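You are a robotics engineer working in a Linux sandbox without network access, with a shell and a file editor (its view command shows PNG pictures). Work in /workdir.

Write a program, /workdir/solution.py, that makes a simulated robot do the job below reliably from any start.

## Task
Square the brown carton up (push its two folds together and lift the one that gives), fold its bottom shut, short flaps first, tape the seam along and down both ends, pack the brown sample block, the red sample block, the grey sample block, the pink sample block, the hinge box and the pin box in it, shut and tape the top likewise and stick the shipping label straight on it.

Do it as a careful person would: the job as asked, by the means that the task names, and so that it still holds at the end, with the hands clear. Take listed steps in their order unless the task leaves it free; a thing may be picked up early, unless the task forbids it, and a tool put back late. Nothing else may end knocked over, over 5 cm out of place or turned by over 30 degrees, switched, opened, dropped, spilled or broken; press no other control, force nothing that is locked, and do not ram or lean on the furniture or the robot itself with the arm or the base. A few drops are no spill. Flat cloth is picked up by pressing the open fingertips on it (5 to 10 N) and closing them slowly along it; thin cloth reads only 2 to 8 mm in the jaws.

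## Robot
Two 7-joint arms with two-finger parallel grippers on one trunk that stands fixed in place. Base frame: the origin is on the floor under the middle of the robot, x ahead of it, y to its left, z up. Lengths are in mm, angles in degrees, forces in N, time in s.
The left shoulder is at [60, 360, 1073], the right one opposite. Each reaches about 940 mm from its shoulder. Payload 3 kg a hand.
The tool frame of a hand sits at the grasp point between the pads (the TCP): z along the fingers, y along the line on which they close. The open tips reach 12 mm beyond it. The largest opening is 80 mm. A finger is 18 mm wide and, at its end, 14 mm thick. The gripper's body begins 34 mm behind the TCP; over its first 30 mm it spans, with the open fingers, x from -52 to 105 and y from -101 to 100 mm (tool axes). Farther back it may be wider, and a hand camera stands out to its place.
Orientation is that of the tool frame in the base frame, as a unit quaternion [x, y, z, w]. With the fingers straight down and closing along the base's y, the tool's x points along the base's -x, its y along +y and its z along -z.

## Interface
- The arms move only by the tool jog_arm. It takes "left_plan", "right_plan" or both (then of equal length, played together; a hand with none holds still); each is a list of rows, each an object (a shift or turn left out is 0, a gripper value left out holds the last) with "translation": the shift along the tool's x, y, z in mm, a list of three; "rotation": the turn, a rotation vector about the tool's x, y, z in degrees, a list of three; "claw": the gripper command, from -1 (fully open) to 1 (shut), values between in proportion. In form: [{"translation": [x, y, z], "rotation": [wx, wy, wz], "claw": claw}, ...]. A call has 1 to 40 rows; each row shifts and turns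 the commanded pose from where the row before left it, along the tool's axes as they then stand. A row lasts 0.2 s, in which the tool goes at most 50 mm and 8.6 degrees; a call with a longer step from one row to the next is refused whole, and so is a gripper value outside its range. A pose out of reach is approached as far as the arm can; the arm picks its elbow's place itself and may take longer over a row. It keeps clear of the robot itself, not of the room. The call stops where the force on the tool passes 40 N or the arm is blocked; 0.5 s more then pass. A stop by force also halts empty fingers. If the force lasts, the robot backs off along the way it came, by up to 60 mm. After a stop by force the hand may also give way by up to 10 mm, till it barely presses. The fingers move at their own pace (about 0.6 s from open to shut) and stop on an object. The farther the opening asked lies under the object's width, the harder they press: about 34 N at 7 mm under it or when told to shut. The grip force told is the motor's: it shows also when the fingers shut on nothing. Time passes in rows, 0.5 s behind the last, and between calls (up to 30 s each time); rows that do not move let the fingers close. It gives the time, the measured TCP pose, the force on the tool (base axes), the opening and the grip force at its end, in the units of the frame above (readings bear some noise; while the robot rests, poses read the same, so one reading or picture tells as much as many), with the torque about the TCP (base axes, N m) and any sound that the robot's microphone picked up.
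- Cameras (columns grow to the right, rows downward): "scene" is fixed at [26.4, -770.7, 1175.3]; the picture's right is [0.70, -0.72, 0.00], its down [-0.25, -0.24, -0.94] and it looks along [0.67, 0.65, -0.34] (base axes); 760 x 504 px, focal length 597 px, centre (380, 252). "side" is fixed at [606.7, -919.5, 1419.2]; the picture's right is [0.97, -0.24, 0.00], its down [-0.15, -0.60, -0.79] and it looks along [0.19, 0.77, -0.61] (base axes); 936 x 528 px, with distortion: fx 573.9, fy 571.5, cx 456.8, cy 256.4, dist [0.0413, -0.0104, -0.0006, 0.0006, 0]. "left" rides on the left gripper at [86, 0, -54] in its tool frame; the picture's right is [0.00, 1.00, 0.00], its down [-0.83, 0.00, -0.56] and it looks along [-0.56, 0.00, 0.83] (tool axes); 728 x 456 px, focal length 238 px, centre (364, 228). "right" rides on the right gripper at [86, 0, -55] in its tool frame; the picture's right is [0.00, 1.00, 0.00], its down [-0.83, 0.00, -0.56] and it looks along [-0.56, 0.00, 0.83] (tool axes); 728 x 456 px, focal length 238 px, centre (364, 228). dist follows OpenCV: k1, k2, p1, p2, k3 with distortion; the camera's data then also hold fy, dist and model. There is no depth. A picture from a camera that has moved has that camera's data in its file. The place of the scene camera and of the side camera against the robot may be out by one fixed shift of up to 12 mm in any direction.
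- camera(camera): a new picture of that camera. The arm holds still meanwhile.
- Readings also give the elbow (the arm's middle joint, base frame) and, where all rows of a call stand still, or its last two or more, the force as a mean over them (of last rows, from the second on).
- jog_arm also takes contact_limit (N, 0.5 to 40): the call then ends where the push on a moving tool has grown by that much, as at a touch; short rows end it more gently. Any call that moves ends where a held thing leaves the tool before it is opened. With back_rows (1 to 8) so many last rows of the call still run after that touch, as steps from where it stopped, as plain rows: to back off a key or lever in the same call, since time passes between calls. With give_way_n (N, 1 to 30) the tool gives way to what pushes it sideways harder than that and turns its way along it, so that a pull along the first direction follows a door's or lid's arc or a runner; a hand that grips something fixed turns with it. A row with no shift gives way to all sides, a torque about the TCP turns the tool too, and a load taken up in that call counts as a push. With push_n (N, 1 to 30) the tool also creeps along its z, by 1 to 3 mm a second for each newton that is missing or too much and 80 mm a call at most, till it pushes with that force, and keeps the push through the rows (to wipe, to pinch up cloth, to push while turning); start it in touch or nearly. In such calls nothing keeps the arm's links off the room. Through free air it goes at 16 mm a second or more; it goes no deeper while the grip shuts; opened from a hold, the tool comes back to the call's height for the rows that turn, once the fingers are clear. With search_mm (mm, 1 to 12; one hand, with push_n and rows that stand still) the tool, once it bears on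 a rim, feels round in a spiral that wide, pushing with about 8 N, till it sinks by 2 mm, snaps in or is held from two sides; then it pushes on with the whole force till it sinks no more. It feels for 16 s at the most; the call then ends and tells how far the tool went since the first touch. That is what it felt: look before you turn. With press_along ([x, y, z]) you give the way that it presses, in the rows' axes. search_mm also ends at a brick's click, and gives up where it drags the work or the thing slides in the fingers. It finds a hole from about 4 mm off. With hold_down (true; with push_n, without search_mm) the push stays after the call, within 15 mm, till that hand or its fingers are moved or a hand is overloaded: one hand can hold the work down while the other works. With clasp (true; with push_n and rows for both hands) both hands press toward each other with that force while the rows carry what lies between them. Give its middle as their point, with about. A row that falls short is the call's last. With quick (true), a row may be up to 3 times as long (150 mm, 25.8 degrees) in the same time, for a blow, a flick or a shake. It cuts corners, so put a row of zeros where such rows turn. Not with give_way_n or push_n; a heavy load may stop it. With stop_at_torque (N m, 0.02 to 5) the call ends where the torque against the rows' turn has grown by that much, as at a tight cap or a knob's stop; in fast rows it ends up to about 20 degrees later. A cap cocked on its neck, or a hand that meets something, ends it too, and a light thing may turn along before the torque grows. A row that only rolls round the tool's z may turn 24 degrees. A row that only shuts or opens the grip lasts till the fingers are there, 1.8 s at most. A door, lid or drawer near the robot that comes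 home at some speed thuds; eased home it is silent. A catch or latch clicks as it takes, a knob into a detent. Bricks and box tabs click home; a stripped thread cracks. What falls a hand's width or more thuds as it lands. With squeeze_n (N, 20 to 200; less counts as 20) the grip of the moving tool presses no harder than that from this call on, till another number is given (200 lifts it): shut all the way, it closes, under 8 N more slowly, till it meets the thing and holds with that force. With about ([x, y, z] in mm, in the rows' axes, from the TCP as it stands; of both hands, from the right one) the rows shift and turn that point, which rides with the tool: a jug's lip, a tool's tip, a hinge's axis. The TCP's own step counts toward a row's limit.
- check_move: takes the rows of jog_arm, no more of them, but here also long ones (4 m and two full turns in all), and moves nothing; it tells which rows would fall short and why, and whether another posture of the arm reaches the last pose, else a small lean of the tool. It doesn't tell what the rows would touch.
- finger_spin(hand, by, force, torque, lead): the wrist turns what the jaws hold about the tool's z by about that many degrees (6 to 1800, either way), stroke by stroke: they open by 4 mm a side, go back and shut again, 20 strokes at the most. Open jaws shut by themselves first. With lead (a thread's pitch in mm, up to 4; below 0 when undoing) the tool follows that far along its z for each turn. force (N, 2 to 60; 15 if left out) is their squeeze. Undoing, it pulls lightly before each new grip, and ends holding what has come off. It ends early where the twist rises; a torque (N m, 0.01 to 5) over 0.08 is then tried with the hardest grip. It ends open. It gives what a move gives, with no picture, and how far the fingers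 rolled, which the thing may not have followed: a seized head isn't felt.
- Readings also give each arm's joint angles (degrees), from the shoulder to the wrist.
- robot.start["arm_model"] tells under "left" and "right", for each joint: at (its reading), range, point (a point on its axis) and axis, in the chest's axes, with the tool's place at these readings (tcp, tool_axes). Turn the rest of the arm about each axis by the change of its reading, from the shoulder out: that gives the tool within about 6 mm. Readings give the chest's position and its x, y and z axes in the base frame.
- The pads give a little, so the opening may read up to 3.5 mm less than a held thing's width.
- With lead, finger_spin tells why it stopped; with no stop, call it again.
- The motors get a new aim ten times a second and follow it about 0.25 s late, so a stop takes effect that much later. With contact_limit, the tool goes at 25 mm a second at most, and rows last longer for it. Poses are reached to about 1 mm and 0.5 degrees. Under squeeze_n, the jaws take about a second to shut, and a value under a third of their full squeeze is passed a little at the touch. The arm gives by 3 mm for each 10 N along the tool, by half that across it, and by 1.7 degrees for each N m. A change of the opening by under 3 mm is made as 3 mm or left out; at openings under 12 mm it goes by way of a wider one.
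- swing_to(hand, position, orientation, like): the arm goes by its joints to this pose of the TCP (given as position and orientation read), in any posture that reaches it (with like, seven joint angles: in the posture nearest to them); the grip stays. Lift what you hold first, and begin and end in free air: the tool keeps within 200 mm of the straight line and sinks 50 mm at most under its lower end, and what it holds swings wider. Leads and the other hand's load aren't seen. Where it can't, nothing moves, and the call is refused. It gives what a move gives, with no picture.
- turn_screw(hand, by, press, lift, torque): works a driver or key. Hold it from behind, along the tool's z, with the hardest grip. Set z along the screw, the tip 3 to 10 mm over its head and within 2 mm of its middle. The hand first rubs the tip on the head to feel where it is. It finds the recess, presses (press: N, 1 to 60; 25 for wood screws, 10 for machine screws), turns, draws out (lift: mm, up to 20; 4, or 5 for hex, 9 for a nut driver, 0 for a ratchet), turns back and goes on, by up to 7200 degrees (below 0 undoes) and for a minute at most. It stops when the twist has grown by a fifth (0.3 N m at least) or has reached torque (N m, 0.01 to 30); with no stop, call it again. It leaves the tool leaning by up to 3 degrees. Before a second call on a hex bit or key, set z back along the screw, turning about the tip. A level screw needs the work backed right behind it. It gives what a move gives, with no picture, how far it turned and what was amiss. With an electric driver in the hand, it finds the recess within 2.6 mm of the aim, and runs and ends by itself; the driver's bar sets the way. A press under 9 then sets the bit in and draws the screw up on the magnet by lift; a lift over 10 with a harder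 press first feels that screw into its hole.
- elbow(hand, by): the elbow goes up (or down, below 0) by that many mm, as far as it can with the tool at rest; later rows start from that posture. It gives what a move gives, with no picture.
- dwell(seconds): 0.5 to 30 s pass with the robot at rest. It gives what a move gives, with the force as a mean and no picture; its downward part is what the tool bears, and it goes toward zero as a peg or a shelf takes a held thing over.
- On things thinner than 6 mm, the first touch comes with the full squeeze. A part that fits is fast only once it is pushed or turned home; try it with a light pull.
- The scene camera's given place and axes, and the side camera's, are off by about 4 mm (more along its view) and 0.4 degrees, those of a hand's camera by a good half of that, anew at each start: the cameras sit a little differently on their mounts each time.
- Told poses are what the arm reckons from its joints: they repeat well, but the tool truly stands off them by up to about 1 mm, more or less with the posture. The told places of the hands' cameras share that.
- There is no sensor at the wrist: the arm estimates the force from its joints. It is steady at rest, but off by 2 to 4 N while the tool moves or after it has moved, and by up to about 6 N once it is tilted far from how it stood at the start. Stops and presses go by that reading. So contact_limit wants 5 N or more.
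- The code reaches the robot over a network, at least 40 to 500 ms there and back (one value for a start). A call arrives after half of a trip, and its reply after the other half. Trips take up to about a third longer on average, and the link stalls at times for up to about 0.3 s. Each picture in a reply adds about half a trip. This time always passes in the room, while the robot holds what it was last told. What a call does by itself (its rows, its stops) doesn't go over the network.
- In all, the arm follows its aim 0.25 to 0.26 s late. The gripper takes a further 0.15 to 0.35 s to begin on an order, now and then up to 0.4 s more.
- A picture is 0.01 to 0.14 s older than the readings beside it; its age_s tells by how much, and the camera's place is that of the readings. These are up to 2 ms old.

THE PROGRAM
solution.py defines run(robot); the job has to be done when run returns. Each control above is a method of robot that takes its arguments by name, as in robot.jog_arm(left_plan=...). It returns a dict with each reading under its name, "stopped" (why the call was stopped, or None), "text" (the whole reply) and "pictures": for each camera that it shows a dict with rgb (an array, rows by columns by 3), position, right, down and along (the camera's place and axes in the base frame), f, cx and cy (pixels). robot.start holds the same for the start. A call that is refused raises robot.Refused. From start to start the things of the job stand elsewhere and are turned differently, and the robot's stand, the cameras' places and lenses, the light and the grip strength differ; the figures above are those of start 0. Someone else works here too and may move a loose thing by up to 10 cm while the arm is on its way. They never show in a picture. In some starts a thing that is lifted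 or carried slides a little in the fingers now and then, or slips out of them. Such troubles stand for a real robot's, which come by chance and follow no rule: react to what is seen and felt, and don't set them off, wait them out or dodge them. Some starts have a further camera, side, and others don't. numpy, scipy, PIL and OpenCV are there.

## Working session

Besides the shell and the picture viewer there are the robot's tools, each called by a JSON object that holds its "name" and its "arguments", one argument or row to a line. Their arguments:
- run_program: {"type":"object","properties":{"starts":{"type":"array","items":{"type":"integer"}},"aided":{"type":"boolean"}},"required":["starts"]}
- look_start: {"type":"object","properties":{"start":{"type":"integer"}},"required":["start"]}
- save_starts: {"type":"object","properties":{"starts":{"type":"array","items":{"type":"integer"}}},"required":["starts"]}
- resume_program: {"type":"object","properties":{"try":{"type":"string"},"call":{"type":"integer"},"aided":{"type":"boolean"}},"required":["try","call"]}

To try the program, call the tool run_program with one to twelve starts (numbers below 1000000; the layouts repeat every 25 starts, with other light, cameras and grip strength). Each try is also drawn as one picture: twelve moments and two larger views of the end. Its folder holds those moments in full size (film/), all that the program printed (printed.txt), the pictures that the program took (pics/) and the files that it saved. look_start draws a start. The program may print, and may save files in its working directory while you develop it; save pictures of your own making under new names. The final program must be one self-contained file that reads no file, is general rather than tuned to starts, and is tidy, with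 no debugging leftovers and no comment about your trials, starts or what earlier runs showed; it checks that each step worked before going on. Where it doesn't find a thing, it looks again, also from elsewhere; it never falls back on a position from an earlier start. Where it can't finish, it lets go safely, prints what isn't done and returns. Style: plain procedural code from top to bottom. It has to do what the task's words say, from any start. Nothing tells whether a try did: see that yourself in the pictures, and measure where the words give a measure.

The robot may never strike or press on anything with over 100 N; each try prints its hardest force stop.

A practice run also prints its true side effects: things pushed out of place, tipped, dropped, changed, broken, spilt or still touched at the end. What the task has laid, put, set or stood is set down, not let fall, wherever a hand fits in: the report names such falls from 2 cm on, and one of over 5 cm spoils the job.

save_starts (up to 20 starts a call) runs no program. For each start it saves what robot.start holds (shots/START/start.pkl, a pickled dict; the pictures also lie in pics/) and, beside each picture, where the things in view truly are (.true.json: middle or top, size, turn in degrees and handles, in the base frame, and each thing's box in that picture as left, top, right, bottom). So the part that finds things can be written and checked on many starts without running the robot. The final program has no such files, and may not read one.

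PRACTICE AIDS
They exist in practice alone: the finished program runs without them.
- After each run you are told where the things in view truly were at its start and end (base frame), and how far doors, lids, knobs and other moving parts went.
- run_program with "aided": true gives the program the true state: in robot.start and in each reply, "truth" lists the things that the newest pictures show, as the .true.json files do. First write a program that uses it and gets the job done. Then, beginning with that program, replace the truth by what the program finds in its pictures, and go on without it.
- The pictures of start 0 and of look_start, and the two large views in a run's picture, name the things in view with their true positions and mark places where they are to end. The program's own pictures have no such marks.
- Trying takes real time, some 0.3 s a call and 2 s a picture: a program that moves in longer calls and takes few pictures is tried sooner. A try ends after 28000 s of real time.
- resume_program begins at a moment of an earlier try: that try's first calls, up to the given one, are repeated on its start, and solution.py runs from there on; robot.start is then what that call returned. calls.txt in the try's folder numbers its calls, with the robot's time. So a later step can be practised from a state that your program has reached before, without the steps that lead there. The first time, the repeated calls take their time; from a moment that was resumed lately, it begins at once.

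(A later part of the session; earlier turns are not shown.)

```bash
cd /workdir && cat src/c_see.py src/d_survey.py src/e_gun.py
```

```text
# ---------------------------------------------------------------- seeing

AXES = ("right", "down", "along")
MOUNT = {"position": vec(85.6, 0, -54), "right": Y, "down": vec(-0.827, 0, -0.562), "along": vec(-0.562, 0, 0.827)}


def project(pic, points):
    rays = np.asarray(points, float) - pic["position"]
    depth = np.maximum(rays @ pic["along"], 5.0)
    column = pic["cx"] + pic["f"] * (rays @ pic["right"]) / depth
    row = pic["cy"] + pic["f"] * (rays @ pic["down"]) / depth
    return np.stack([column, row], -1) - 0.5


def silhouette(pic, parts, window=None, zoom=1.0):
    """The picture of some convex parts, as a mask over a window (left, top, width, height)."""
    left, top, width, height = window or (0, 0) + pic["rgb"].shape[1::-1]
    mask = np.zeros((round(height * zoom), round(width * zoom)), np.uint8)
    for part in parts:
        corners = (np.clip(project(pic, part), -2000, 3000) - (left, top) + 0.5) * zoom - 0.5
        cv2.fillConvexPoly(mask, cv2.convexHull(np.round(corners * 16).astype(np.int32)), 255, cv2.LINE_8, 4)
    return mask


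def from_above(pic, image, z, area, step):
    """The image laid onto the level plane z; rows run along x and columns along y."""
    xs, ys = np.meshgrid(np.arange(area[0], area[1], step), np.arange(area[2], area[3], step), indexing="ij")
    pixels = project(pic, np.stack([xs, ys, np.full(xs.shape, z)], -1)).astype(np.float32)
    return cv2.remap(image, pixels[..., 0], pixels[..., 1], cv2.INTER_LINEAR)


def prepare(pic, hand, opening):
    """Adds to a hand's picture which pixels are free of the hand, and its colours against the table's."""
    pic = dict(pic, **{key: np.array(pic[key], float) for key in MOUNT})
    turn = np.column_stack([pic[key] for key in AXES]) @ np.array([MOUNT[key] for key in AXES])
    pic["position"] += turn @ state.get((hand, "mount error"), np.zeros(3))
    parts = [cuboid((-32, -101, -45), (32, 101, -32))]
    for s in (1, -1):
        parts.append(cuboid((-11, s * (opening / 2 - 3), -14), (11, s * (opening / 2 + 17), 14)))
        parts.append(cuboid((-12, s * (opening / 2 - 3), -36), (12, s * (opening / 2 + 30), -10)))
    pic["free"] = (silhouette(dict(pic, **MOUNT), parts) == 0).astype(np.float32)
    logs = np.log(cv2.GaussianBlur(pic["rgb"].astype(np.float32), (0, 0), 0.6) + 4)
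    if (hand, "grey") not in state:
        area = (TABLE_FRONT + 10, 880, -800, 300)
        samples = from_above(pic, logs, TABLE, area, 4)[from_above(pic, pic["free"], TABLE, area, 4) > 0.99]
        state[hand, "grey"] = np.median(samples[np.ptp(samples, axis=1) < 0.35], axis=0)
    logs = logs - state[hand, "grey"]
    pic["red"], pic["blue"], pic["light"] = logs[..., 0] - logs[..., 1], logs[..., 2] - logs[..., 1], logs.mean(-1)
    return pic


def mount_error(pics):
    """How far a camera sits off its mount, from where the black pads of the open fingers show in its pictures."""
    def pads(shift):
        return [cuboid((-8.2, s * 39.9, -3.7), (8.2, s * 49.0, 11.1)) - shift for s in (1, -1)]

    light = np.max([pic["light"] for pic in pics], axis=0)
    pic = dict(pics[0], free=np.ones_like(light), **MOUNT)
    black = np.percentile(light[silhouette(pic, pads(0)) > 0], 40)
    shift, quality = fit(pads, (0, 0, 0), (5, 5, 5), [(pic, ramp(light, black + 0.5, black + 0.2))], (8, 4, 2))
    return shift if quality > 0.6 else np.zeros(3)


def ramp(values, zero, one):
    return np.clip((values - zero) / (one - zero), 0, 1).astype(np.float32)


def colour_mask(pic, colour):
    """How much each pixel looks like that colour, from 0 to 1."""
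    red, blue, light = pic["red"], pic["blue"], pic["light"]
    if colour == "brown":
        return ramp(red - blue, 0.2, 0.42) * ramp(blue, -0.08, -0.18) * ramp(red, -0.05, 0.05) * ramp(red + blue, 0.45, 0.25)
    if colour == "red":
        return ramp(red, 0.25, 0.5) * ramp(red + blue, 0.2, 0.4)
    if colour == "pink":
        return ramp(red + blue, 0.03, 0.12) * ramp(red, 0.55, 0.4) * ramp(red, 0.03, 0.1) * ramp(blue, -0.25, -0.15)
    if colour == "blue":
        return ramp(blue - red, 0.25, 0.5) * ramp(blue, 0.0, 0.15)
    if colour == "green":
        return ramp(-red - blue, 0.2, 0.45)
    small = cv2.resize(light, None, fx=0.25, fy=0.25, interpolation=cv2.INTER_AREA)
    around = cv2.medianBlur(np.uint8(np.clip(128 + 50 * small, 0, 255)), 55)
    lighter = light - cv2.resize((around.astype(np.float32) - 128) / 50, light.shape[::-1])
    neutral = ramp(np.hypot(red, blue), 0.2, 0.1)
    return neutral * (ramp(lighter, 0.08, 0.3) if colour == "grey" else ramp(lighter, 0.5, 0.8))


def fit(shape, guess, spread, views, blurs=(8, 4, 2, 1)):
    """Bends the parameters of shape till its silhouette covers the masks of views, [(picture, mask), ...].

    Gives the parameters, and the share of the outline that the masks bear out.
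    """
    guess, spread = np.array(guess, float), np.array(spread, float)
    values = guess.copy()
    for blur in blurs:
        zoom, frames = min(1.0, 2.0 / blur), []
        for pic, mask in views:
            corners = project(pic, np.vstack(shape(values)))
            low = np.clip(corners.min(0) - 5 * blur - 10, 0, np.subtract(mask.shape[::-1], 32)).astype(int)
            size = (np.clip(corners.max(0) + 5 * blur + 10, low + 32, mask.shape[::-1]).astype(int) - low) // 16 * 16
            crop = np.s_[low[1]:low[1] + size[1], low[0]:low[0] + size[0]]
            seen, free = (cv2.resize(image[crop], None, fx=zoom, fy=zoom, interpolation=cv2.INTER_AREA)
                          for image in (mask, pic["free"]))
            frames.append((pic, (*low, *size), seen, free))

        def misses(trial):
            parts, out = shape(trial), []
            for pic, window, seen, free in frames:
                drawn = cv2.resize(silhouette(pic, parts, window, 3 * zoom), seen.shape[::-1], interpolation=cv2.INTER_AREA)
                out.append(cv2.GaussianBlur((drawn / np.float32(255) - seen) * free, (0, 0), blur * zoom).ravel())
            return np.concatenate(out)

        size = 0.05 * blur
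        for _ in range(8):
            slopes = np.array([misses(values + d) - misses(values - d) for d in np.diag(spread * size)]) / (2 * size)
            weight = 0.5 * np.eye(len(values))
            change = np.linalg.solve(slopes @ slopes.T + weight, weight @ ((guess - values) / spread) - slopes @ misses(values))
            values += change * spread
            if np.abs(change).max() < 0.01 * blur:
                break
    good = total = 0
    for pic, mask in views:
        drawn = cv2.blur(silhouette(pic, shape(values)), (7, 7))
        for band, wanted in (((drawn > 190) & (drawn < 255), mask > 0.5), ((drawn > 0) & (drawn < 65), mask < 0.5)):
            good += (band * wanted * pic["free"]).sum()
            total += (band * pic["free"]).sum()
    return values, 2 * good / max(total, 60) - 1


def search(layers, area, step, yaws):
    """Where a pattern of rectangles fits best: (score, x, y, yaw).

    layers pairs each picture from above with its rectangles (weight, x0, x1, y0, y1).
    """
    reach = max(np.hypot(np.abs(box[1:3]).max(), np.abs(box[3:]).max()) for _, boxes in layers for box in boxes)
    half = int(reach / step) + 1
    xs, ys = np.mgrid[-half:half + 1, -half:half + 1] * step
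    best = (-9.0, 0, 0, 0)
    for yaw in yaws:
        u, v = xs * cos(yaw) + ys * sin(yaw), ys * cos(yaw) - xs * sin(yaw)
        score = 0
        for image, boxes in layers:
            kernel = np.zeros(u.shape, np.float32)
            for weight, x0, x1, y0, y1 in boxes:
                inside = ramp(np.minimum(u - x0, x1 - u), -step / 2, step / 2) * ramp(np.minimum(v - y0, y1 - v), -step / 2, step / 2)
                kernel += weight * inside / inside.sum()
            score = score + cv2.filter2D(image, -1, kernel, borderType=cv2.BORDER_CONSTANT)
        i, j = np.unravel_index(score.argmax(), score.shape)
        best = max(best, (float(score[i, j]), area[0] + i * step, area[2] + j * step, yaw))
    return best


# ---------------------------------------------------------------- the things of the job

BLOCK, SMALL_BOX = (70, 48, 22), (72, 45, 32)
ITEMS = {"brown sample block": ("brown", BLOCK), "red sample block": ("red", BLOCK),
         "grey sample block": ("grey", BLOCK), "pink sample block": ("pink", BLOCK),
         "hinge box": ("blue", SMALL_BOX), "pin box": ("green", SMALL_BOX)}
ITEM_AREA = (510, 980, -260, 500)


def flat_shape(values):
    """The flat carton by the middle of its outline; its folds run along its x."""
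    return placed([cuboid((-50.5, -204.5, 9), (50.5, 204.5, 11)), cuboid((-135.5, -201, 9), (135.5, 201, 11))], *values)


def see_flat_carton(pic):
    mask = colour_mask(pic, "brown")
    area = (470, 1000, -800, 150)
    top = from_above(pic, (2 * mask - 1) * pic["free"], TABLE + 12, area, 6)
    _, *guess = search([(top, [(2, -136, 136, -205, 205), (-1, -156, 156, -225, 225)])], area, 6, range(-45, 46, 5))
    return fit(flat_shape, guess, (10, 10, 3), [(pic, mask)], (4, 2, 1))


def item_shape(name, values):
    """An item by its middle; only the top of the grey one stands out from the table."""
    colour, (length, width, height) = ITEMS[name]
    return placed([cuboid((-length / 2, -width / 2, height if colour == "grey" else 0), (length / 2, width / 2, height))], *values)


def see_item(pic, name, area):
    """Finds an item by its colour and its white sticker."""
    colour, (length, width, height) = ITEMS[name]
    a, b = length / 2, width / 2
    pic = dict(pic, free=pic["free"] * (silhouette(pic, feeder_shape(state["label"])) == 0))
    mask = colour_mask(pic, colour)
    body, bright = (from_above(pic, image * pic["free"], TABLE + height, area, 3) for image in (mask, ramp(pic["light"], 0, 2)))
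    around = (-3, -a - 16, a + 16, -b - 16, b + 16)
    if height == BLOCK[2]:
        layers = [(body, [(1, -a, a, -4, b), (1, -a, -9, -b, b), (1, -a, a, -b, b), around]),
                  (bright, [(1, -8, 30, -18, -5), (-0.5, -a, a, 0, b), (-0.5, -a, -12, -b, b)])]
    else:
        layers = [(body, [(1.5, -a, a, 6, b), (1.5, -a, a, -b, -14), around]),
                  (bright, [(1, -a, a, -12, 4), (-0.5, -a, a, 6, b), (-0.5, -a, a, -b, -14)])]
    score, *guess = search(layers, area, 3, range(0, 360, 15))
    top = silhouette(pic, placed([cuboid((-a - 3, -b + 1, height), (a + 3, b - 3, height))], *guess)) / np.float32(255)
    sticker = top * ramp(np.hypot(pic["red"], pic["blue"]), 0.3, 0.2) * ramp(pic["light"], 0.1, 0.4)
    values, quality = fit(lambda values: item_shape(name, values), guess, (8, 8, 12), [(pic, np.maximum(mask, sticker))], (2, 1))
    return values, quality if score > 1.0 else 0


def gun_shape(values):
    """The red parts of the tape gun, by the middle of its handle; x runs toward the roller."""
    return placed([cuboid((-59, -10, 15), (71, 12, 43)), disc((130, 27, 53), 36)], *values)


def see_gun(pic):
    mask = colour_mask(pic, "red")
    area = (500, 1000, -900, -380)
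    top = from_above(pic, (2 * mask - 1) * pic["free"], TABLE + 45, area, 4)
    _, *guess = search([(top, [(1, -62, 62, -11, 11), (1, 100, 157, -2, 54), (-1, -80, 62, -35, 35)])], area, 4, range(-90, 91, 6))
    return fit(gun_shape, guess, (8, 8, 4), [(pic, mask)], (4, 2, 1))


def label_shape(values):
    return placed([cuboid((-57, -38, 75), (57, 38, 75))], *values)


def feeder_shape(values):
    """The feeder under the label at values, and the label's free end."""
    return placed([cuboid((-35, -62, 0), (87, 62, 77)), cuboid((-60, -41, 70), (0, 41, 77))], *values)


def see_label(pic):
    mask = cv2.morphologyEx(colour_mask(pic, "white"), cv2.MORPH_CLOSE, np.ones((5, 5)))
    area = (700, 1050, -300, 300)
    top = from_above(pic, (2 * mask - 1) * pic["free"], TABLE + 75, area, 4)
    _, *guess = search([(top, [(2, -57, 57, -38, 38), (-2, -72, 72, -53, 53)])], area, 4, range(-60, 61, 6))
    inside = silhouette(pic, placed([cuboid((-50, -32, 75), (50, 32, 75))], *guess)) / np.float32(255)
    return fit(label_shape, guess, (8, 8, 6), [(pic, np.maximum(mask, inside))], (2, 1))


def see_table_end(pic):
    """The y at which the table ends on the left."""
    area = (TABLE_FRONT + 10, 900, 270, 560)
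    top = from_above(pic, np.dstack([pic["light"], 3 * pic["blue"]]), TABLE, area, 2)
    edges = np.median(np.abs(top[:, 2:] - top[:, :-2]).sum(-1), axis=0)
    return area[2] + 2 * int(np.argmax(edges > 0.5 * edges.max()))


def carton_parts(shear, upper, lower):
    """The panels of the carton, stood on end about the middle of its walls, with its length along y.

    upper and lower are the angles of the near, far, left and right flaps: 0 in line with the wall, 90 shut.
    """
    side, normal = vec(sin(shear), -cos(shear), 0), vec(cos(shear), sin(shear), 0)
    walls = ((-85 * side, Y, -X), (85 * side, Y, X), (120 * Y, side, normal), (-120 * Y, side, -normal))
    parts = []
    for i, (middle, along, out) in enumerate(walls):
        wall, flap, hinge = (121, 119, 51) if i < 2 else (86, 80, 47)
        parts.append(middle + cuboid((-wall, 0, -hinge), (wall, 3.5, hinge)) @ [along, out, Z])
        for end, angle in ((Z, upper[i]), (-Z, lower[i])):
            axes = [along, out * cos(angle) + end * sin(angle), end * cos(angle) - out * sin(angle)]
            parts.append(middle + hinge * end + cuboid((-flap, 0, 0), (flap, 3.5, 85)) @ axes)
    return parts


OPEN, SHUT = (0, 0, 0, 0), (90, 90, 90, 90)


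def carton_pose(values, lying, lower):
    """The middle of the carton's walls, and its axes; a lying carton has its upper end toward the robot."""
    x, y, yaw, shear = values[:4]
    if lying:
        return vec(x, y, TABLE + 3.5 + 85 * sin(shear)), rot(Z, yaw) @ rot(Y, -90)
    return vec(x, y, TABLE + (52.5 if lower == SHUT else 137)), rot(Z, yaw)


def see_carton(pics, guess, upper, lower, lying=False):
    """Fits the opened carton: x, y, yaw, shear and the angles of its upper flaps."""
    def shape(values):
        middle, turn = carton_pose(values, lying, lower)
        return [part @ turn.T + middle for part in carton_parts(values[3], values[4:], lower)]

    views = [(pic, colour_mask(pic, "brown")) for pic in pics]
    rough, _ = fit(lambda values: shape([*values, guess[3], *upper]), guess[:3], (20, 20, 8), views, (32, 16, 8))
    return fit(shape, [*rough, guess[3], *upper], (10, 10, 4, 6, 6, 6, 6, 6), views)


# ---------------------------------------------------------------- looking over the table

def survey():
    """Finds how the cameras sit on their mounts, and where everything lies."""
    pics = {hand: [] for hand in HANDS}
    for left, right in (((646, 130, 1060, 0, 0), (620, -400, 1100, 0, 0)),
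                        ((690, 190, 1030, 15, 15), (690, -560, 1050, 15, -15)),
                        ((670, 40, 1030, 8, -15), (690, -340, 1060, 18, 5))):
        travel(*((vec(x, y, z), rot(Z, yaw) @ rot(Y, pitch) @ DOWN, 80) for x, y, z, pitch, yaw in (left, right)))
        for hand in HANDS:
            pics[hand].append(note(state["robot"].camera(camera=hand))["pictures"][hand])
    for hand in HANDS:
        state[hand, "mount error"] = mount_error([prepare(pic, hand, 80) for pic in pics[hand]])
        pics[hand] = [prepare(pic, hand, 80) for pic in pics[hand]]
    state["label"] = best_of(see_label, pics["left"], "the label")
    state["table end"] = np.median([see_table_end(pic) for pic in pics["left"]])
    state["gun"] = state["gun's place"] = best_of(see_gun, pics["right"], "the tape gun")
    state["carton"] = best_of(see_flat_carton, pics["right"][::-1], "the carton")
    state["items"] = {name: best_of(lambda pic: see_item(pic, name, ITEM_AREA), pics["left"], "the " + name) for name in ITEMS}


def best_of(see, pics, what):
    """What see finds in the picture that shows it best."""
    best, best_quality = None, 0.5
    for pic in pics:
        values, quality = see(pic)
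        if quality > best_quality:
            best, best_quality = values, quality
        if best_quality > 0.9:
            break
    if best is None:
        raise Trouble(what + " was not found")
    return best


def find_carton(guess, upper, lower, lying=False):
    """Looks at the opened carton from both sides."""
    for lift, reach in ((0, 0), (70, -60), (30, 60)):
        middle, turn = carton_pose(guess, lying, lower)
        target = middle + (0 if lying else 25) * Z
        height = middle[2] + (300 if lying else 290) + lift
        travel(*(facing(vec(600 + reach, middle[1] + 330 * SIDE[hand], height), target) for hand in HANDS))
        values, quality = see_carton([look(hand) for hand in HANDS], guess, upper, lower, lying)
        if quality > 0.55:
            return values
    raise Trouble("the carton was not found")


# ---------------------------------------------------------------- the tape gun

GUN_PARK = vec(630, -760, 0)


def gun_grip(values):
    """The grip on the gun that lies at values: from above, on the handle, close to the roll."""
    turn = rot(Z, values[2])
    return vec(*values[:2], TABLE + 31) + turn @ vec(62, 0, 0), turn @ DOWN


def take_gun():
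    for attempt in range(6):
        travel(right=shifted(gun_grip(state["gun"]), vec(-30, 0, 150 + 30 * attempt), 50))
        values, quality = see_gun(look("right"))
        if quality < 0.5:
            continue
        moved = np.linalg.norm(values[:2] - state["gun"][:2]) > 25
        state["gun"] = values
        if moved:
            continue
        hold = gun_grip(values)
        move(right=[shifted(hold, 70 * Z), shifted(hold, 35 * Z)])
        if not move(right=hold, contact_limit=15):
            grip("right", 0, squeeze_n=200)
            move(right=shifted(hold, 25 * Z), speed=40)
            if 17 < opening("right") < 27:
                return
            grip("right", 50)
        move(right=shifted(hold, 120 * Z))
    raise Trouble("the tape gun could not be picked up")


def put_gun(values):
    hold = gun_grip(values)
    travel(right=shifted(hold, 30 * Z))
    move(right=shifted(hold, 0.5 * Z), speed=40)
    grip("right", 50)
    move(right=shifted(hold, 120 * Z))
    state["gun"] = values


def park_gun():
    """Lays the gun out of the carton's way."""
    if state["gun"][1] > GUN_PARK[1] + 30:
        take_gun()
        put_gun(GUN_PARK)
```

```bash
cd /workdir && cat src/f_items.py src/g_square.py
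```

```text
# ---------------------------------------------------------------- handling the items

PACKING_PLACE = vec(608, -175, 0)
FLAT_BOUNDS, OPEN_BOUNDS = ((-136, -205, 0), (136, 205, 12)), ((-92, -127, 0), (92, 127, 192))
OFF_MIDDLE = 15.5
OVER_FLAPS = 990


def lattice(low, high):
    grid = np.meshgrid(*(np.linspace(a, b, int(abs(b - a) / 14) + 2) for a, b in zip(low, high)))
    return np.stack(grid, -1).reshape(-1, 3)


def hand_points(position, turn, width):
    """Points all over a hand in that pose."""
    boxes = [((-32, -101, -104), (32, 101, -34)), ((-52, -22, -94), (-32, 22, -34)), ((67, -18, -73), (105, 18, -35)),
             ((-46, -46, -260), (46, 46, -104))]
    for s in (1, -1):
        boxes += [((-9, s * width / 2, -12), (9, s * (width / 2 + 14), 12)), ((-10, s * (width / 2 + 3), -34), (10, s * (width / 2 + 26), -12))]
    return np.vstack([lattice(*box) for box in boxes]) @ turn.T + position


def item_bounds(name):
    length, width, height = ITEMS[name][1]
    return (-length / 2, -width / 2, 0), (length / 2, width / 2, height)


def item_points(name, place):
    return placed([lattice(*item_bounds(name))], *place)[0]


def obstacles(name, carton):
    """What stands round an item, each as (place, lower corner, upper corner)."""
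    others = [(place, *item_bounds(other)) for other, place in state["items"].items() if other != name]
    return others + [(state["label"], (-35, -62, 0), (87, 62, 77)), (state["label"], (-60, -41, 70), (0, 41, 77)), carton]


def clearance(points, boxes):
    gaps = []
    for place, low, high in boxes:
        local = (points - vec(*place[:2], TABLE)) @ rot(Z, place[2])
        gaps.append(np.linalg.norm(np.maximum(np.maximum(low - local, local - high), 0), axis=1).min())
    return min(gaps)


def hand_room(pose, boxes):
    """How far the left hand keeps off the boxes in that pose and above it; 0 if the arm can't take it."""
    points = hand_points(*pose)
    room = clearance(np.vstack([points, points + 40 * Z]), boxes)
    fits = room > 3.5 and points[:, 2].min() > TABLE + 4 and all(reachable("left", shifted(pose, lift * Z)) for lift in (0, 110))
    return room if fits else 0


def item_grip(name, place, turn):
    """The left hand's open grip on the item at place, turned against it by turn.

    Only the grips across its width, with turn 0 or 180, fit into the carton.
    """
    length, width, height = ITEMS[name][1]
    axes, lengthwise = rot(Z, place[2] + turn), bool(turn % 180)
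    position = vec(*place[:2], TABLE + 12.5 + 0.3 * height) - (0 if lengthwise else OFF_MIDDLE) * axes[:, 0]
    return position, axes @ DOWN, 80 if lengthwise else width + 14


def best_grip(name, place, boxes, turns=(0, 180, 90, 270)):
    """The turn of the grip that suits best, or None if none has room."""
    rooms = {turn: hand_room(item_grip(name, place, turn), boxes) for turn in turns}
    turn = max(turns, key=lambda turn: rooms[turn] * (0.01 if turn % 180 else 1))
    return turn if rooms[turn] else None


def on_table(points):
    return points[:, 0].min() > TABLE_FRONT + 10 and points[:, 1].max() < state["table end"] - 10


def free_place(name, turn, boxes, keep_off=None):
    """The nearest place out of the carton's way where the item can be put down and, if possible, be taken for packing."""
    here = state["items"][name][:2]
    spots = [vec(x, y) for x in range(580, 830, 15) for y in range(30, 420, 15)]
    spots = sorted((spot for spot in spots if np.linalg.norm(spot - here) > 10), key=lambda spot: np.linalg.norm(spot - here))
    if keep_off is not None:
        spots = [spot for spot in spots if np.linalg.norm(spot - keep_off) > max(140, np.linalg.norm(here - keep_off) + 40)]
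    later = boxes[:-1] + [(PACKING_PLACE, *OPEN_BOUNDS)]
    for margin, room in ((32, 8), (24, 6), (12, 3), (8, -1)):
        for place in (vec(*spot, yaw) for spot in spots for yaw in (90, 0, 270, 180)):
            points = item_points(name, place)
            if (on_table(points) and clearance(points, boxes) > margin and hand_room(item_grip(name, place, turn), boxes) > margin / 4
                    and max(hand_room(item_grip(name, place, turn), later) for turn in (0, 180)) > room):
                return place
    return None


def best_drag(name, boxes):
    """A pose of the fingertips on the item and a shift that brings it where it can be gripped, or None."""
    place = state["items"][name]
    points = item_points(name, place)
    touches = [(vec(*place[:2], TABLE + ITEMS[name][1][2] + 12 * cos(pitch) + 9 * abs(sin(pitch))), rot(Z, yaw) @ rot(Y, pitch) @ DOWN, 16)
               for pitch in (0, -14, 20, 36) for yaw in range(0, 360, 20)]
    touches = sorted(((min(hand_room(touch, boxes), 15) - 0.02 * k, k, touch) for k, touch in enumerate(touches)), reverse=True)
    least = min(5, clearance(points, boxes) - 1)
    for length in range(20, 170, 15):
        for shift in (length * vec(cos(heading), sin(heading), 0) for heading in range(0, 360, 15)):
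            steps = np.linspace(0 * shift, shift, length // 15 + 2)
            if not on_table(points + shift) or clearance(np.vstack([points + step for step in steps]), boxes) <= max(least, 0):
                continue
            if max(hand_room(item_grip(name, place + shift, turn), boxes) for turn in (0, 180, 90, 270)) > 8:
                for room, _, touch in touches[:8]:
                    if room > 0 and all(hand_room(shifted(touch, step, touch[2]), boxes) for step in steps[1:]):
                        return touch, shift
    return None


def find_items(names):
    """Looks over the table again for these items."""
    missing = list(names)
    for x, y, pitch, yaw in ((670, 110, 8, 0), (690, 220, 15, 15), (670, 20, 8, -15), (600, 120, 0, 0)):
        rise("left", OVER_FLAPS)
        travel(left=(vec(x, y, 1030), rot(Z, yaw) @ rot(Y, pitch) @ DOWN, 80))
        pic = look("left")
        for name in list(missing):
            place, quality = see_item(pic, name, ITEM_AREA)
            if quality > 0.6:
                state["items"][name] = place
                missing.remove(name)
        if not missing:
            return
    raise Trouble(f"the {missing[0]} was not found")


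def approach_item(name, pose, height):
    """Comes down over the item and looks. Tells whether it still lies there, and else finds all items anew."""
    place = state["items"][name]
    travel(left=shifted(pose, (height - pose[0][2]) * Z, 80))
    move(left=shifted(pose, 90 * Z))
    settle("left")
    seen, quality = see_item(look("left"), name, (place[0] - 70, place[0] + 70, place[1] - 70, place[1] + 70))
    seen[2] = place[2] + wrap(seen[2] - place[2], 180)
    if quality > 0.5 and np.abs(seen - place).max() < 10:
        state["items"][name] = seen
        return True
    find_items(state["items"])
    return False


def take_item(name, turn, height):
    """Picks the item up and lifts it to height. Tells whether that worked."""
    if not approach_item(name, item_grip(name, state["items"][name], turn), height):
        return False
    hold = item_grip(name, state["items"][name], turn)
    move(left=[shifted(hold, 60 * Z, hold[2]), shifted(hold, 28 * Z)], speed=120)
    if not move(left=hold, contact_limit=7):
        grip("left", 0, squeeze_n=20)
        move(left=shifted(hold, 15 * Z), speed=40)
        if abs(opening("left") + 1 - ITEMS[name][1][0 if turn % 180 else 1]) < 4:
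            rise("left", height)
            return True
        move(left=[shifted(hold, 2 * Z), shifted(hold, 2 * Z, hold[2])], speed=40)
    find_items(state["items"])
    return False


def set_item_down(hold, height):
    """Sets the held item down by feel, at about the pose hold, lets go and rises to height."""
    travel(left=shifted(hold, (height - hold[0][2]) * Z))
    settle("left")
    move(left=shifted(hold, 14 * Z), speed=120)
    move(left=shifted(hold, -5 * Z), contact_limit=6, speed=20)
    grip("left", hold[2])
    move(left=shifted(aim("left"), 30 * Z), speed=80)
    rise("left", height)


def carry_item(name, turn, place, height):
    if take_item(name, turn, height):
        set_item_down(item_grip(name, place, turn), height)
        state["items"][name] = place


def drag_item(name, touch, shift, height):
    if approach_item(name, touch, height):
        touch = (vec(*state["items"][name][:2], touch[0][2]), *touch[1:])
        move(left=[shifted(touch, 50 * Z, touch[2]), shifted(touch, 10 * Z)], speed=100)
        move(left=shifted(touch, -6 * Z), contact_limit=6, speed=20)
        move(left=[shifted(aim("left"), -1.5 * Z), shifted(aim("left"), shift - 1.5 * Z)], speed=50)
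        rise("left", height)
        state["items"][name] = state["items"][name] + shift


def make_room(name, carton, height):
    """Takes one step toward a good place for the item: carries it there, drags it free, or moves a neighbour off."""
    here = state["items"][name][:2]
    for other in sorted(state["items"], key=lambda other: np.linalg.norm(state["items"][other][:2] - here)):
        boxes = obstacles(other, carton)
        turn = best_grip(other, state["items"][other], boxes)
        place = None if turn is None else free_place(other, turn, boxes, None if other == name else here)
        if place is not None:
            return carry_item(other, turn, place, height)
        drag = turn is None and best_drag(other, boxes)
        if drag:
            return drag_item(other, *drag, height)
    raise Trouble(f"there is no room to get at the {name}")


def clear_carton_area():
    """Moves the items that lie where the carton is to be worked on."""
    for _ in range(16):
        in_the_way = [name for name, place in state["items"].items() if item_points(name, place)[:, 1].min() < -22]
        if not in_the_way:
            return
        make_room(min(in_the_way, key=lambda name: state["items"][name][0]), (state["carton"], *FLAT_BOUNDS), 880)
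    raise Trouble("the table could not be cleared for the carton")

# ---------------------------------------------------------------- squaring the carton up

SQUARING_PLACE = vec(675, -300, 0)
TAPING_PLACE = vec(685, -270, 50)
SIDEWAYS = tool(-Z, Y)


def find_flat_carton():
    for lift in (0, 60, 120):
        travel(right=(vec(state["carton"][0] - 30, state["carton"][1] - 20, 1040 + lift), rot(Y, 18) @ DOWN, 80))
        values, quality = see_flat_carton(look("right"))
        if quality > 0.5:
            state["carton"] = values
            return values
    raise Trouble("the flat carton was not found")


def slide_flat_carton():
    """Slides the flat carton under the fingertips to where both hands can get at its folds."""
    for _ in range(5):
        x, y, yaw = find_flat_carton()
        way = vec(*(SQUARING_PLACE[:2] - (x, y)), 0)
        if np.linalg.norm(way) < 15:
            return
        touch = (vec(x, y, TABLE + 30) + 30 * unit(way), rot(Z, yaw) @ DOWN, 60)
        travel(right=shifted(touch, 30 * Z, 60))
        move(right=shifted(touch, -16 * Z), contact_limit=8)
        move(right=[shifted(aim("right"), -3.5 * Z), shifted(aim("right"), way - 3.5 * Z)], speed=80)
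        rise("right", TABLE + 100)
    raise Trouble("the flat carton could not be slid into place")


def fold_poses(angle, squeeze, place=SQUARING_PLACE):
    """The hands at the two folds, with the short walls raised by angle and the fingers squeeze mm inside the folds.

    The left hand leans away from the rising wall, and the carton slides to the right to make room for that.
    """
    tilt = np.clip(0.8 * (angle - 25), 0, 20)
    lean = rot(X, -tilt) @ SIDEWAYS
    height = 14.5 + 0.2 * tilt
    slide = np.clip(2 * (angle - 15), 0, 130)
    room = 9
    if angle > 17:
        corners = vec((-52, 0, -34), (-52, 0, -94)) @ lean.T + (height - 3.5) * Z
        room = max(room, *((3.5 - corners[:, 2] * cos(angle)) / sin(angle) - corners[:, 1]))
    left = vec(-20, 205 + room - squeeze - slide, height)
    right = vec(-20, -44 - 170 * cos(angle) - 3 * sin(angle) + squeeze - slide, 11 + 170 * sin(angle))
    origin, turn = vec(*place[:2], TABLE), rot(Z, place[2])
    return {"left": (origin + turn @ left, turn @ lean, 20), "right": (origin + turn @ right, turn @ SIDEWAYS, 20)}


def open_carton():
    """Pushes the folds together and lifts the one that gives, on past square, so that the carton stays open."""
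    for _ in range(3):
        slide_flat_carton()
        wide = fold_poses(2, -10, state["carton"])
        travel(*(shifted(wide[hand], 110 * Z, 20) for hand in HANDS))
        move_both([{hand: shifted(wide[hand], 30 * Z) for hand in HANDS}])
        move_both([wide], speed=60)
        move_both([fold_poses(2, 2, state["carton"]), fold_poses(2, 2)], speed=30, turn=10)
        for angle, squeeze in ((2, 15), (8, 15), (14, 10), (20, 7), (30, 5), (45, 3)):
            move_both([fold_poses(angle, squeeze)], speed=20)
        move_both([fold_poses(angle, 2.5) for angle in (*np.linspace(45, 114, 9), *range(105, 44, -10))], speed=50)
        move(shifted(aim("left"), 10 * Y), shifted(aim("right"), -15 * Y), speed=30)
        move(shifted(aim("left"), vec(0, 30, 200)), shifted(aim("right"), vec(0, -20, 120)))
        values = find_carton((SQUARING_PLACE[0], SQUARING_PLACE[1] - 104, 0, 46), OPEN, OPEN, lying=True)
        if values[3] > 30:
            return values
    raise Trouble("the carton did not open")


def stand_carton(values):
    """Takes the lying carton by its upper flap and stands it on end, bottom up."""
    middle, axes = carton_pose(values, True, OPEN)
    turn = rot(Z, values[2])
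    edge = middle + axes @ vec(85 * sin(values[3]) + 1.75, 0, 135)
    pivot = middle + axes @ vec(-85 * sin(values[3]) - 3.5, 0, -137)

    def pitched(angle):
        return rot(Y, angle) @ rot(Z, 25) @ tool(X, Y)

    def hooked(angle, width):
        return pivot + turn @ rot(Y, angle) @ turn.T @ (edge + turn @ (6 * X) - pivot), turn @ pitched(15), width

    travel(left=REST["left"])
    move(right=glide("right", (edge + turn @ vec(-60, -25, 130), turn @ pitched(45), 36), like=(-30, 7, 15, -150, 110, 130, -5)))
    move(right=(edge + turn @ vec(-50, -20, 35), turn @ pitched(25)), speed=120)
    move(right=[(edge + turn @ vec(-25, -10, 6), turn @ pitched(15)), hooked(0, 36)], speed=60)
    move(right=[hooked(3, 20), hooked(8, 10), hooked(14, 0)], speed=50)
    grip("right", 0)
    move(right=[(vec(edge[0] + 50, edge[1] + 20, 1040), pitched(40)), (vec(660, -300, 1075), pitched(70)),
                (vec(715, -240, 1040), pitched(90))], speed=100, turn=25)
    move(right=(vec(715, -240, 1008), pitched(90)), speed=50)
    grip("right", 30)
    rise("right", 1100)
    return find_carton((645, -245, 0, 55), OPEN, OPEN)


def flap_pinch(place, shear, z, width):
    """Both hands from above on the short flaps of the carton that stands at place, its short walls turned to shear."""
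    turn = rot(Z, place[2] + shear - 90) @ DOWN
    return {hand: (vec(*place[:2], z) + rot(Z, place[2]) @ (121.7 * SIDE[hand] * Y), turn, width) for hand in HANDS}


def square_carton(values):
    """Bends the walls past square by the short flaps, so that they stay square, and carries the carton to its taping place."""
    start, shear = values[:3], values[3]
    travel(*flap_pinch(start, shear, 1075, 50).values())
    move_both([flap_pinch(start, shear, 1000, 50)], speed=80)
    move_both([flap_pinch(start, shear, 1000, 0)])
    move_both([flap_pinch(start, shear, 1005, 0)] + [flap_pinch(start, angle, 1005, 0) for angle in (135, 92)], turn=25)
    move_both([flap_pinch(place, 92, 1005, 0) for place in np.linspace(start, TAPING_PLACE, 7)[1:]], turn=25)
    move_both([flap_pinch(TAPING_PLACE, 92, 1000, 0)])
    move_both([flap_pinch(TAPING_PLACE, 92, 1000, 60)])
    move_both([flap_pinch(TAPING_PLACE, 92, 1075, 60)])
    return find_carton((*TAPING_PLACE, 88), OPEN, OPEN)
```

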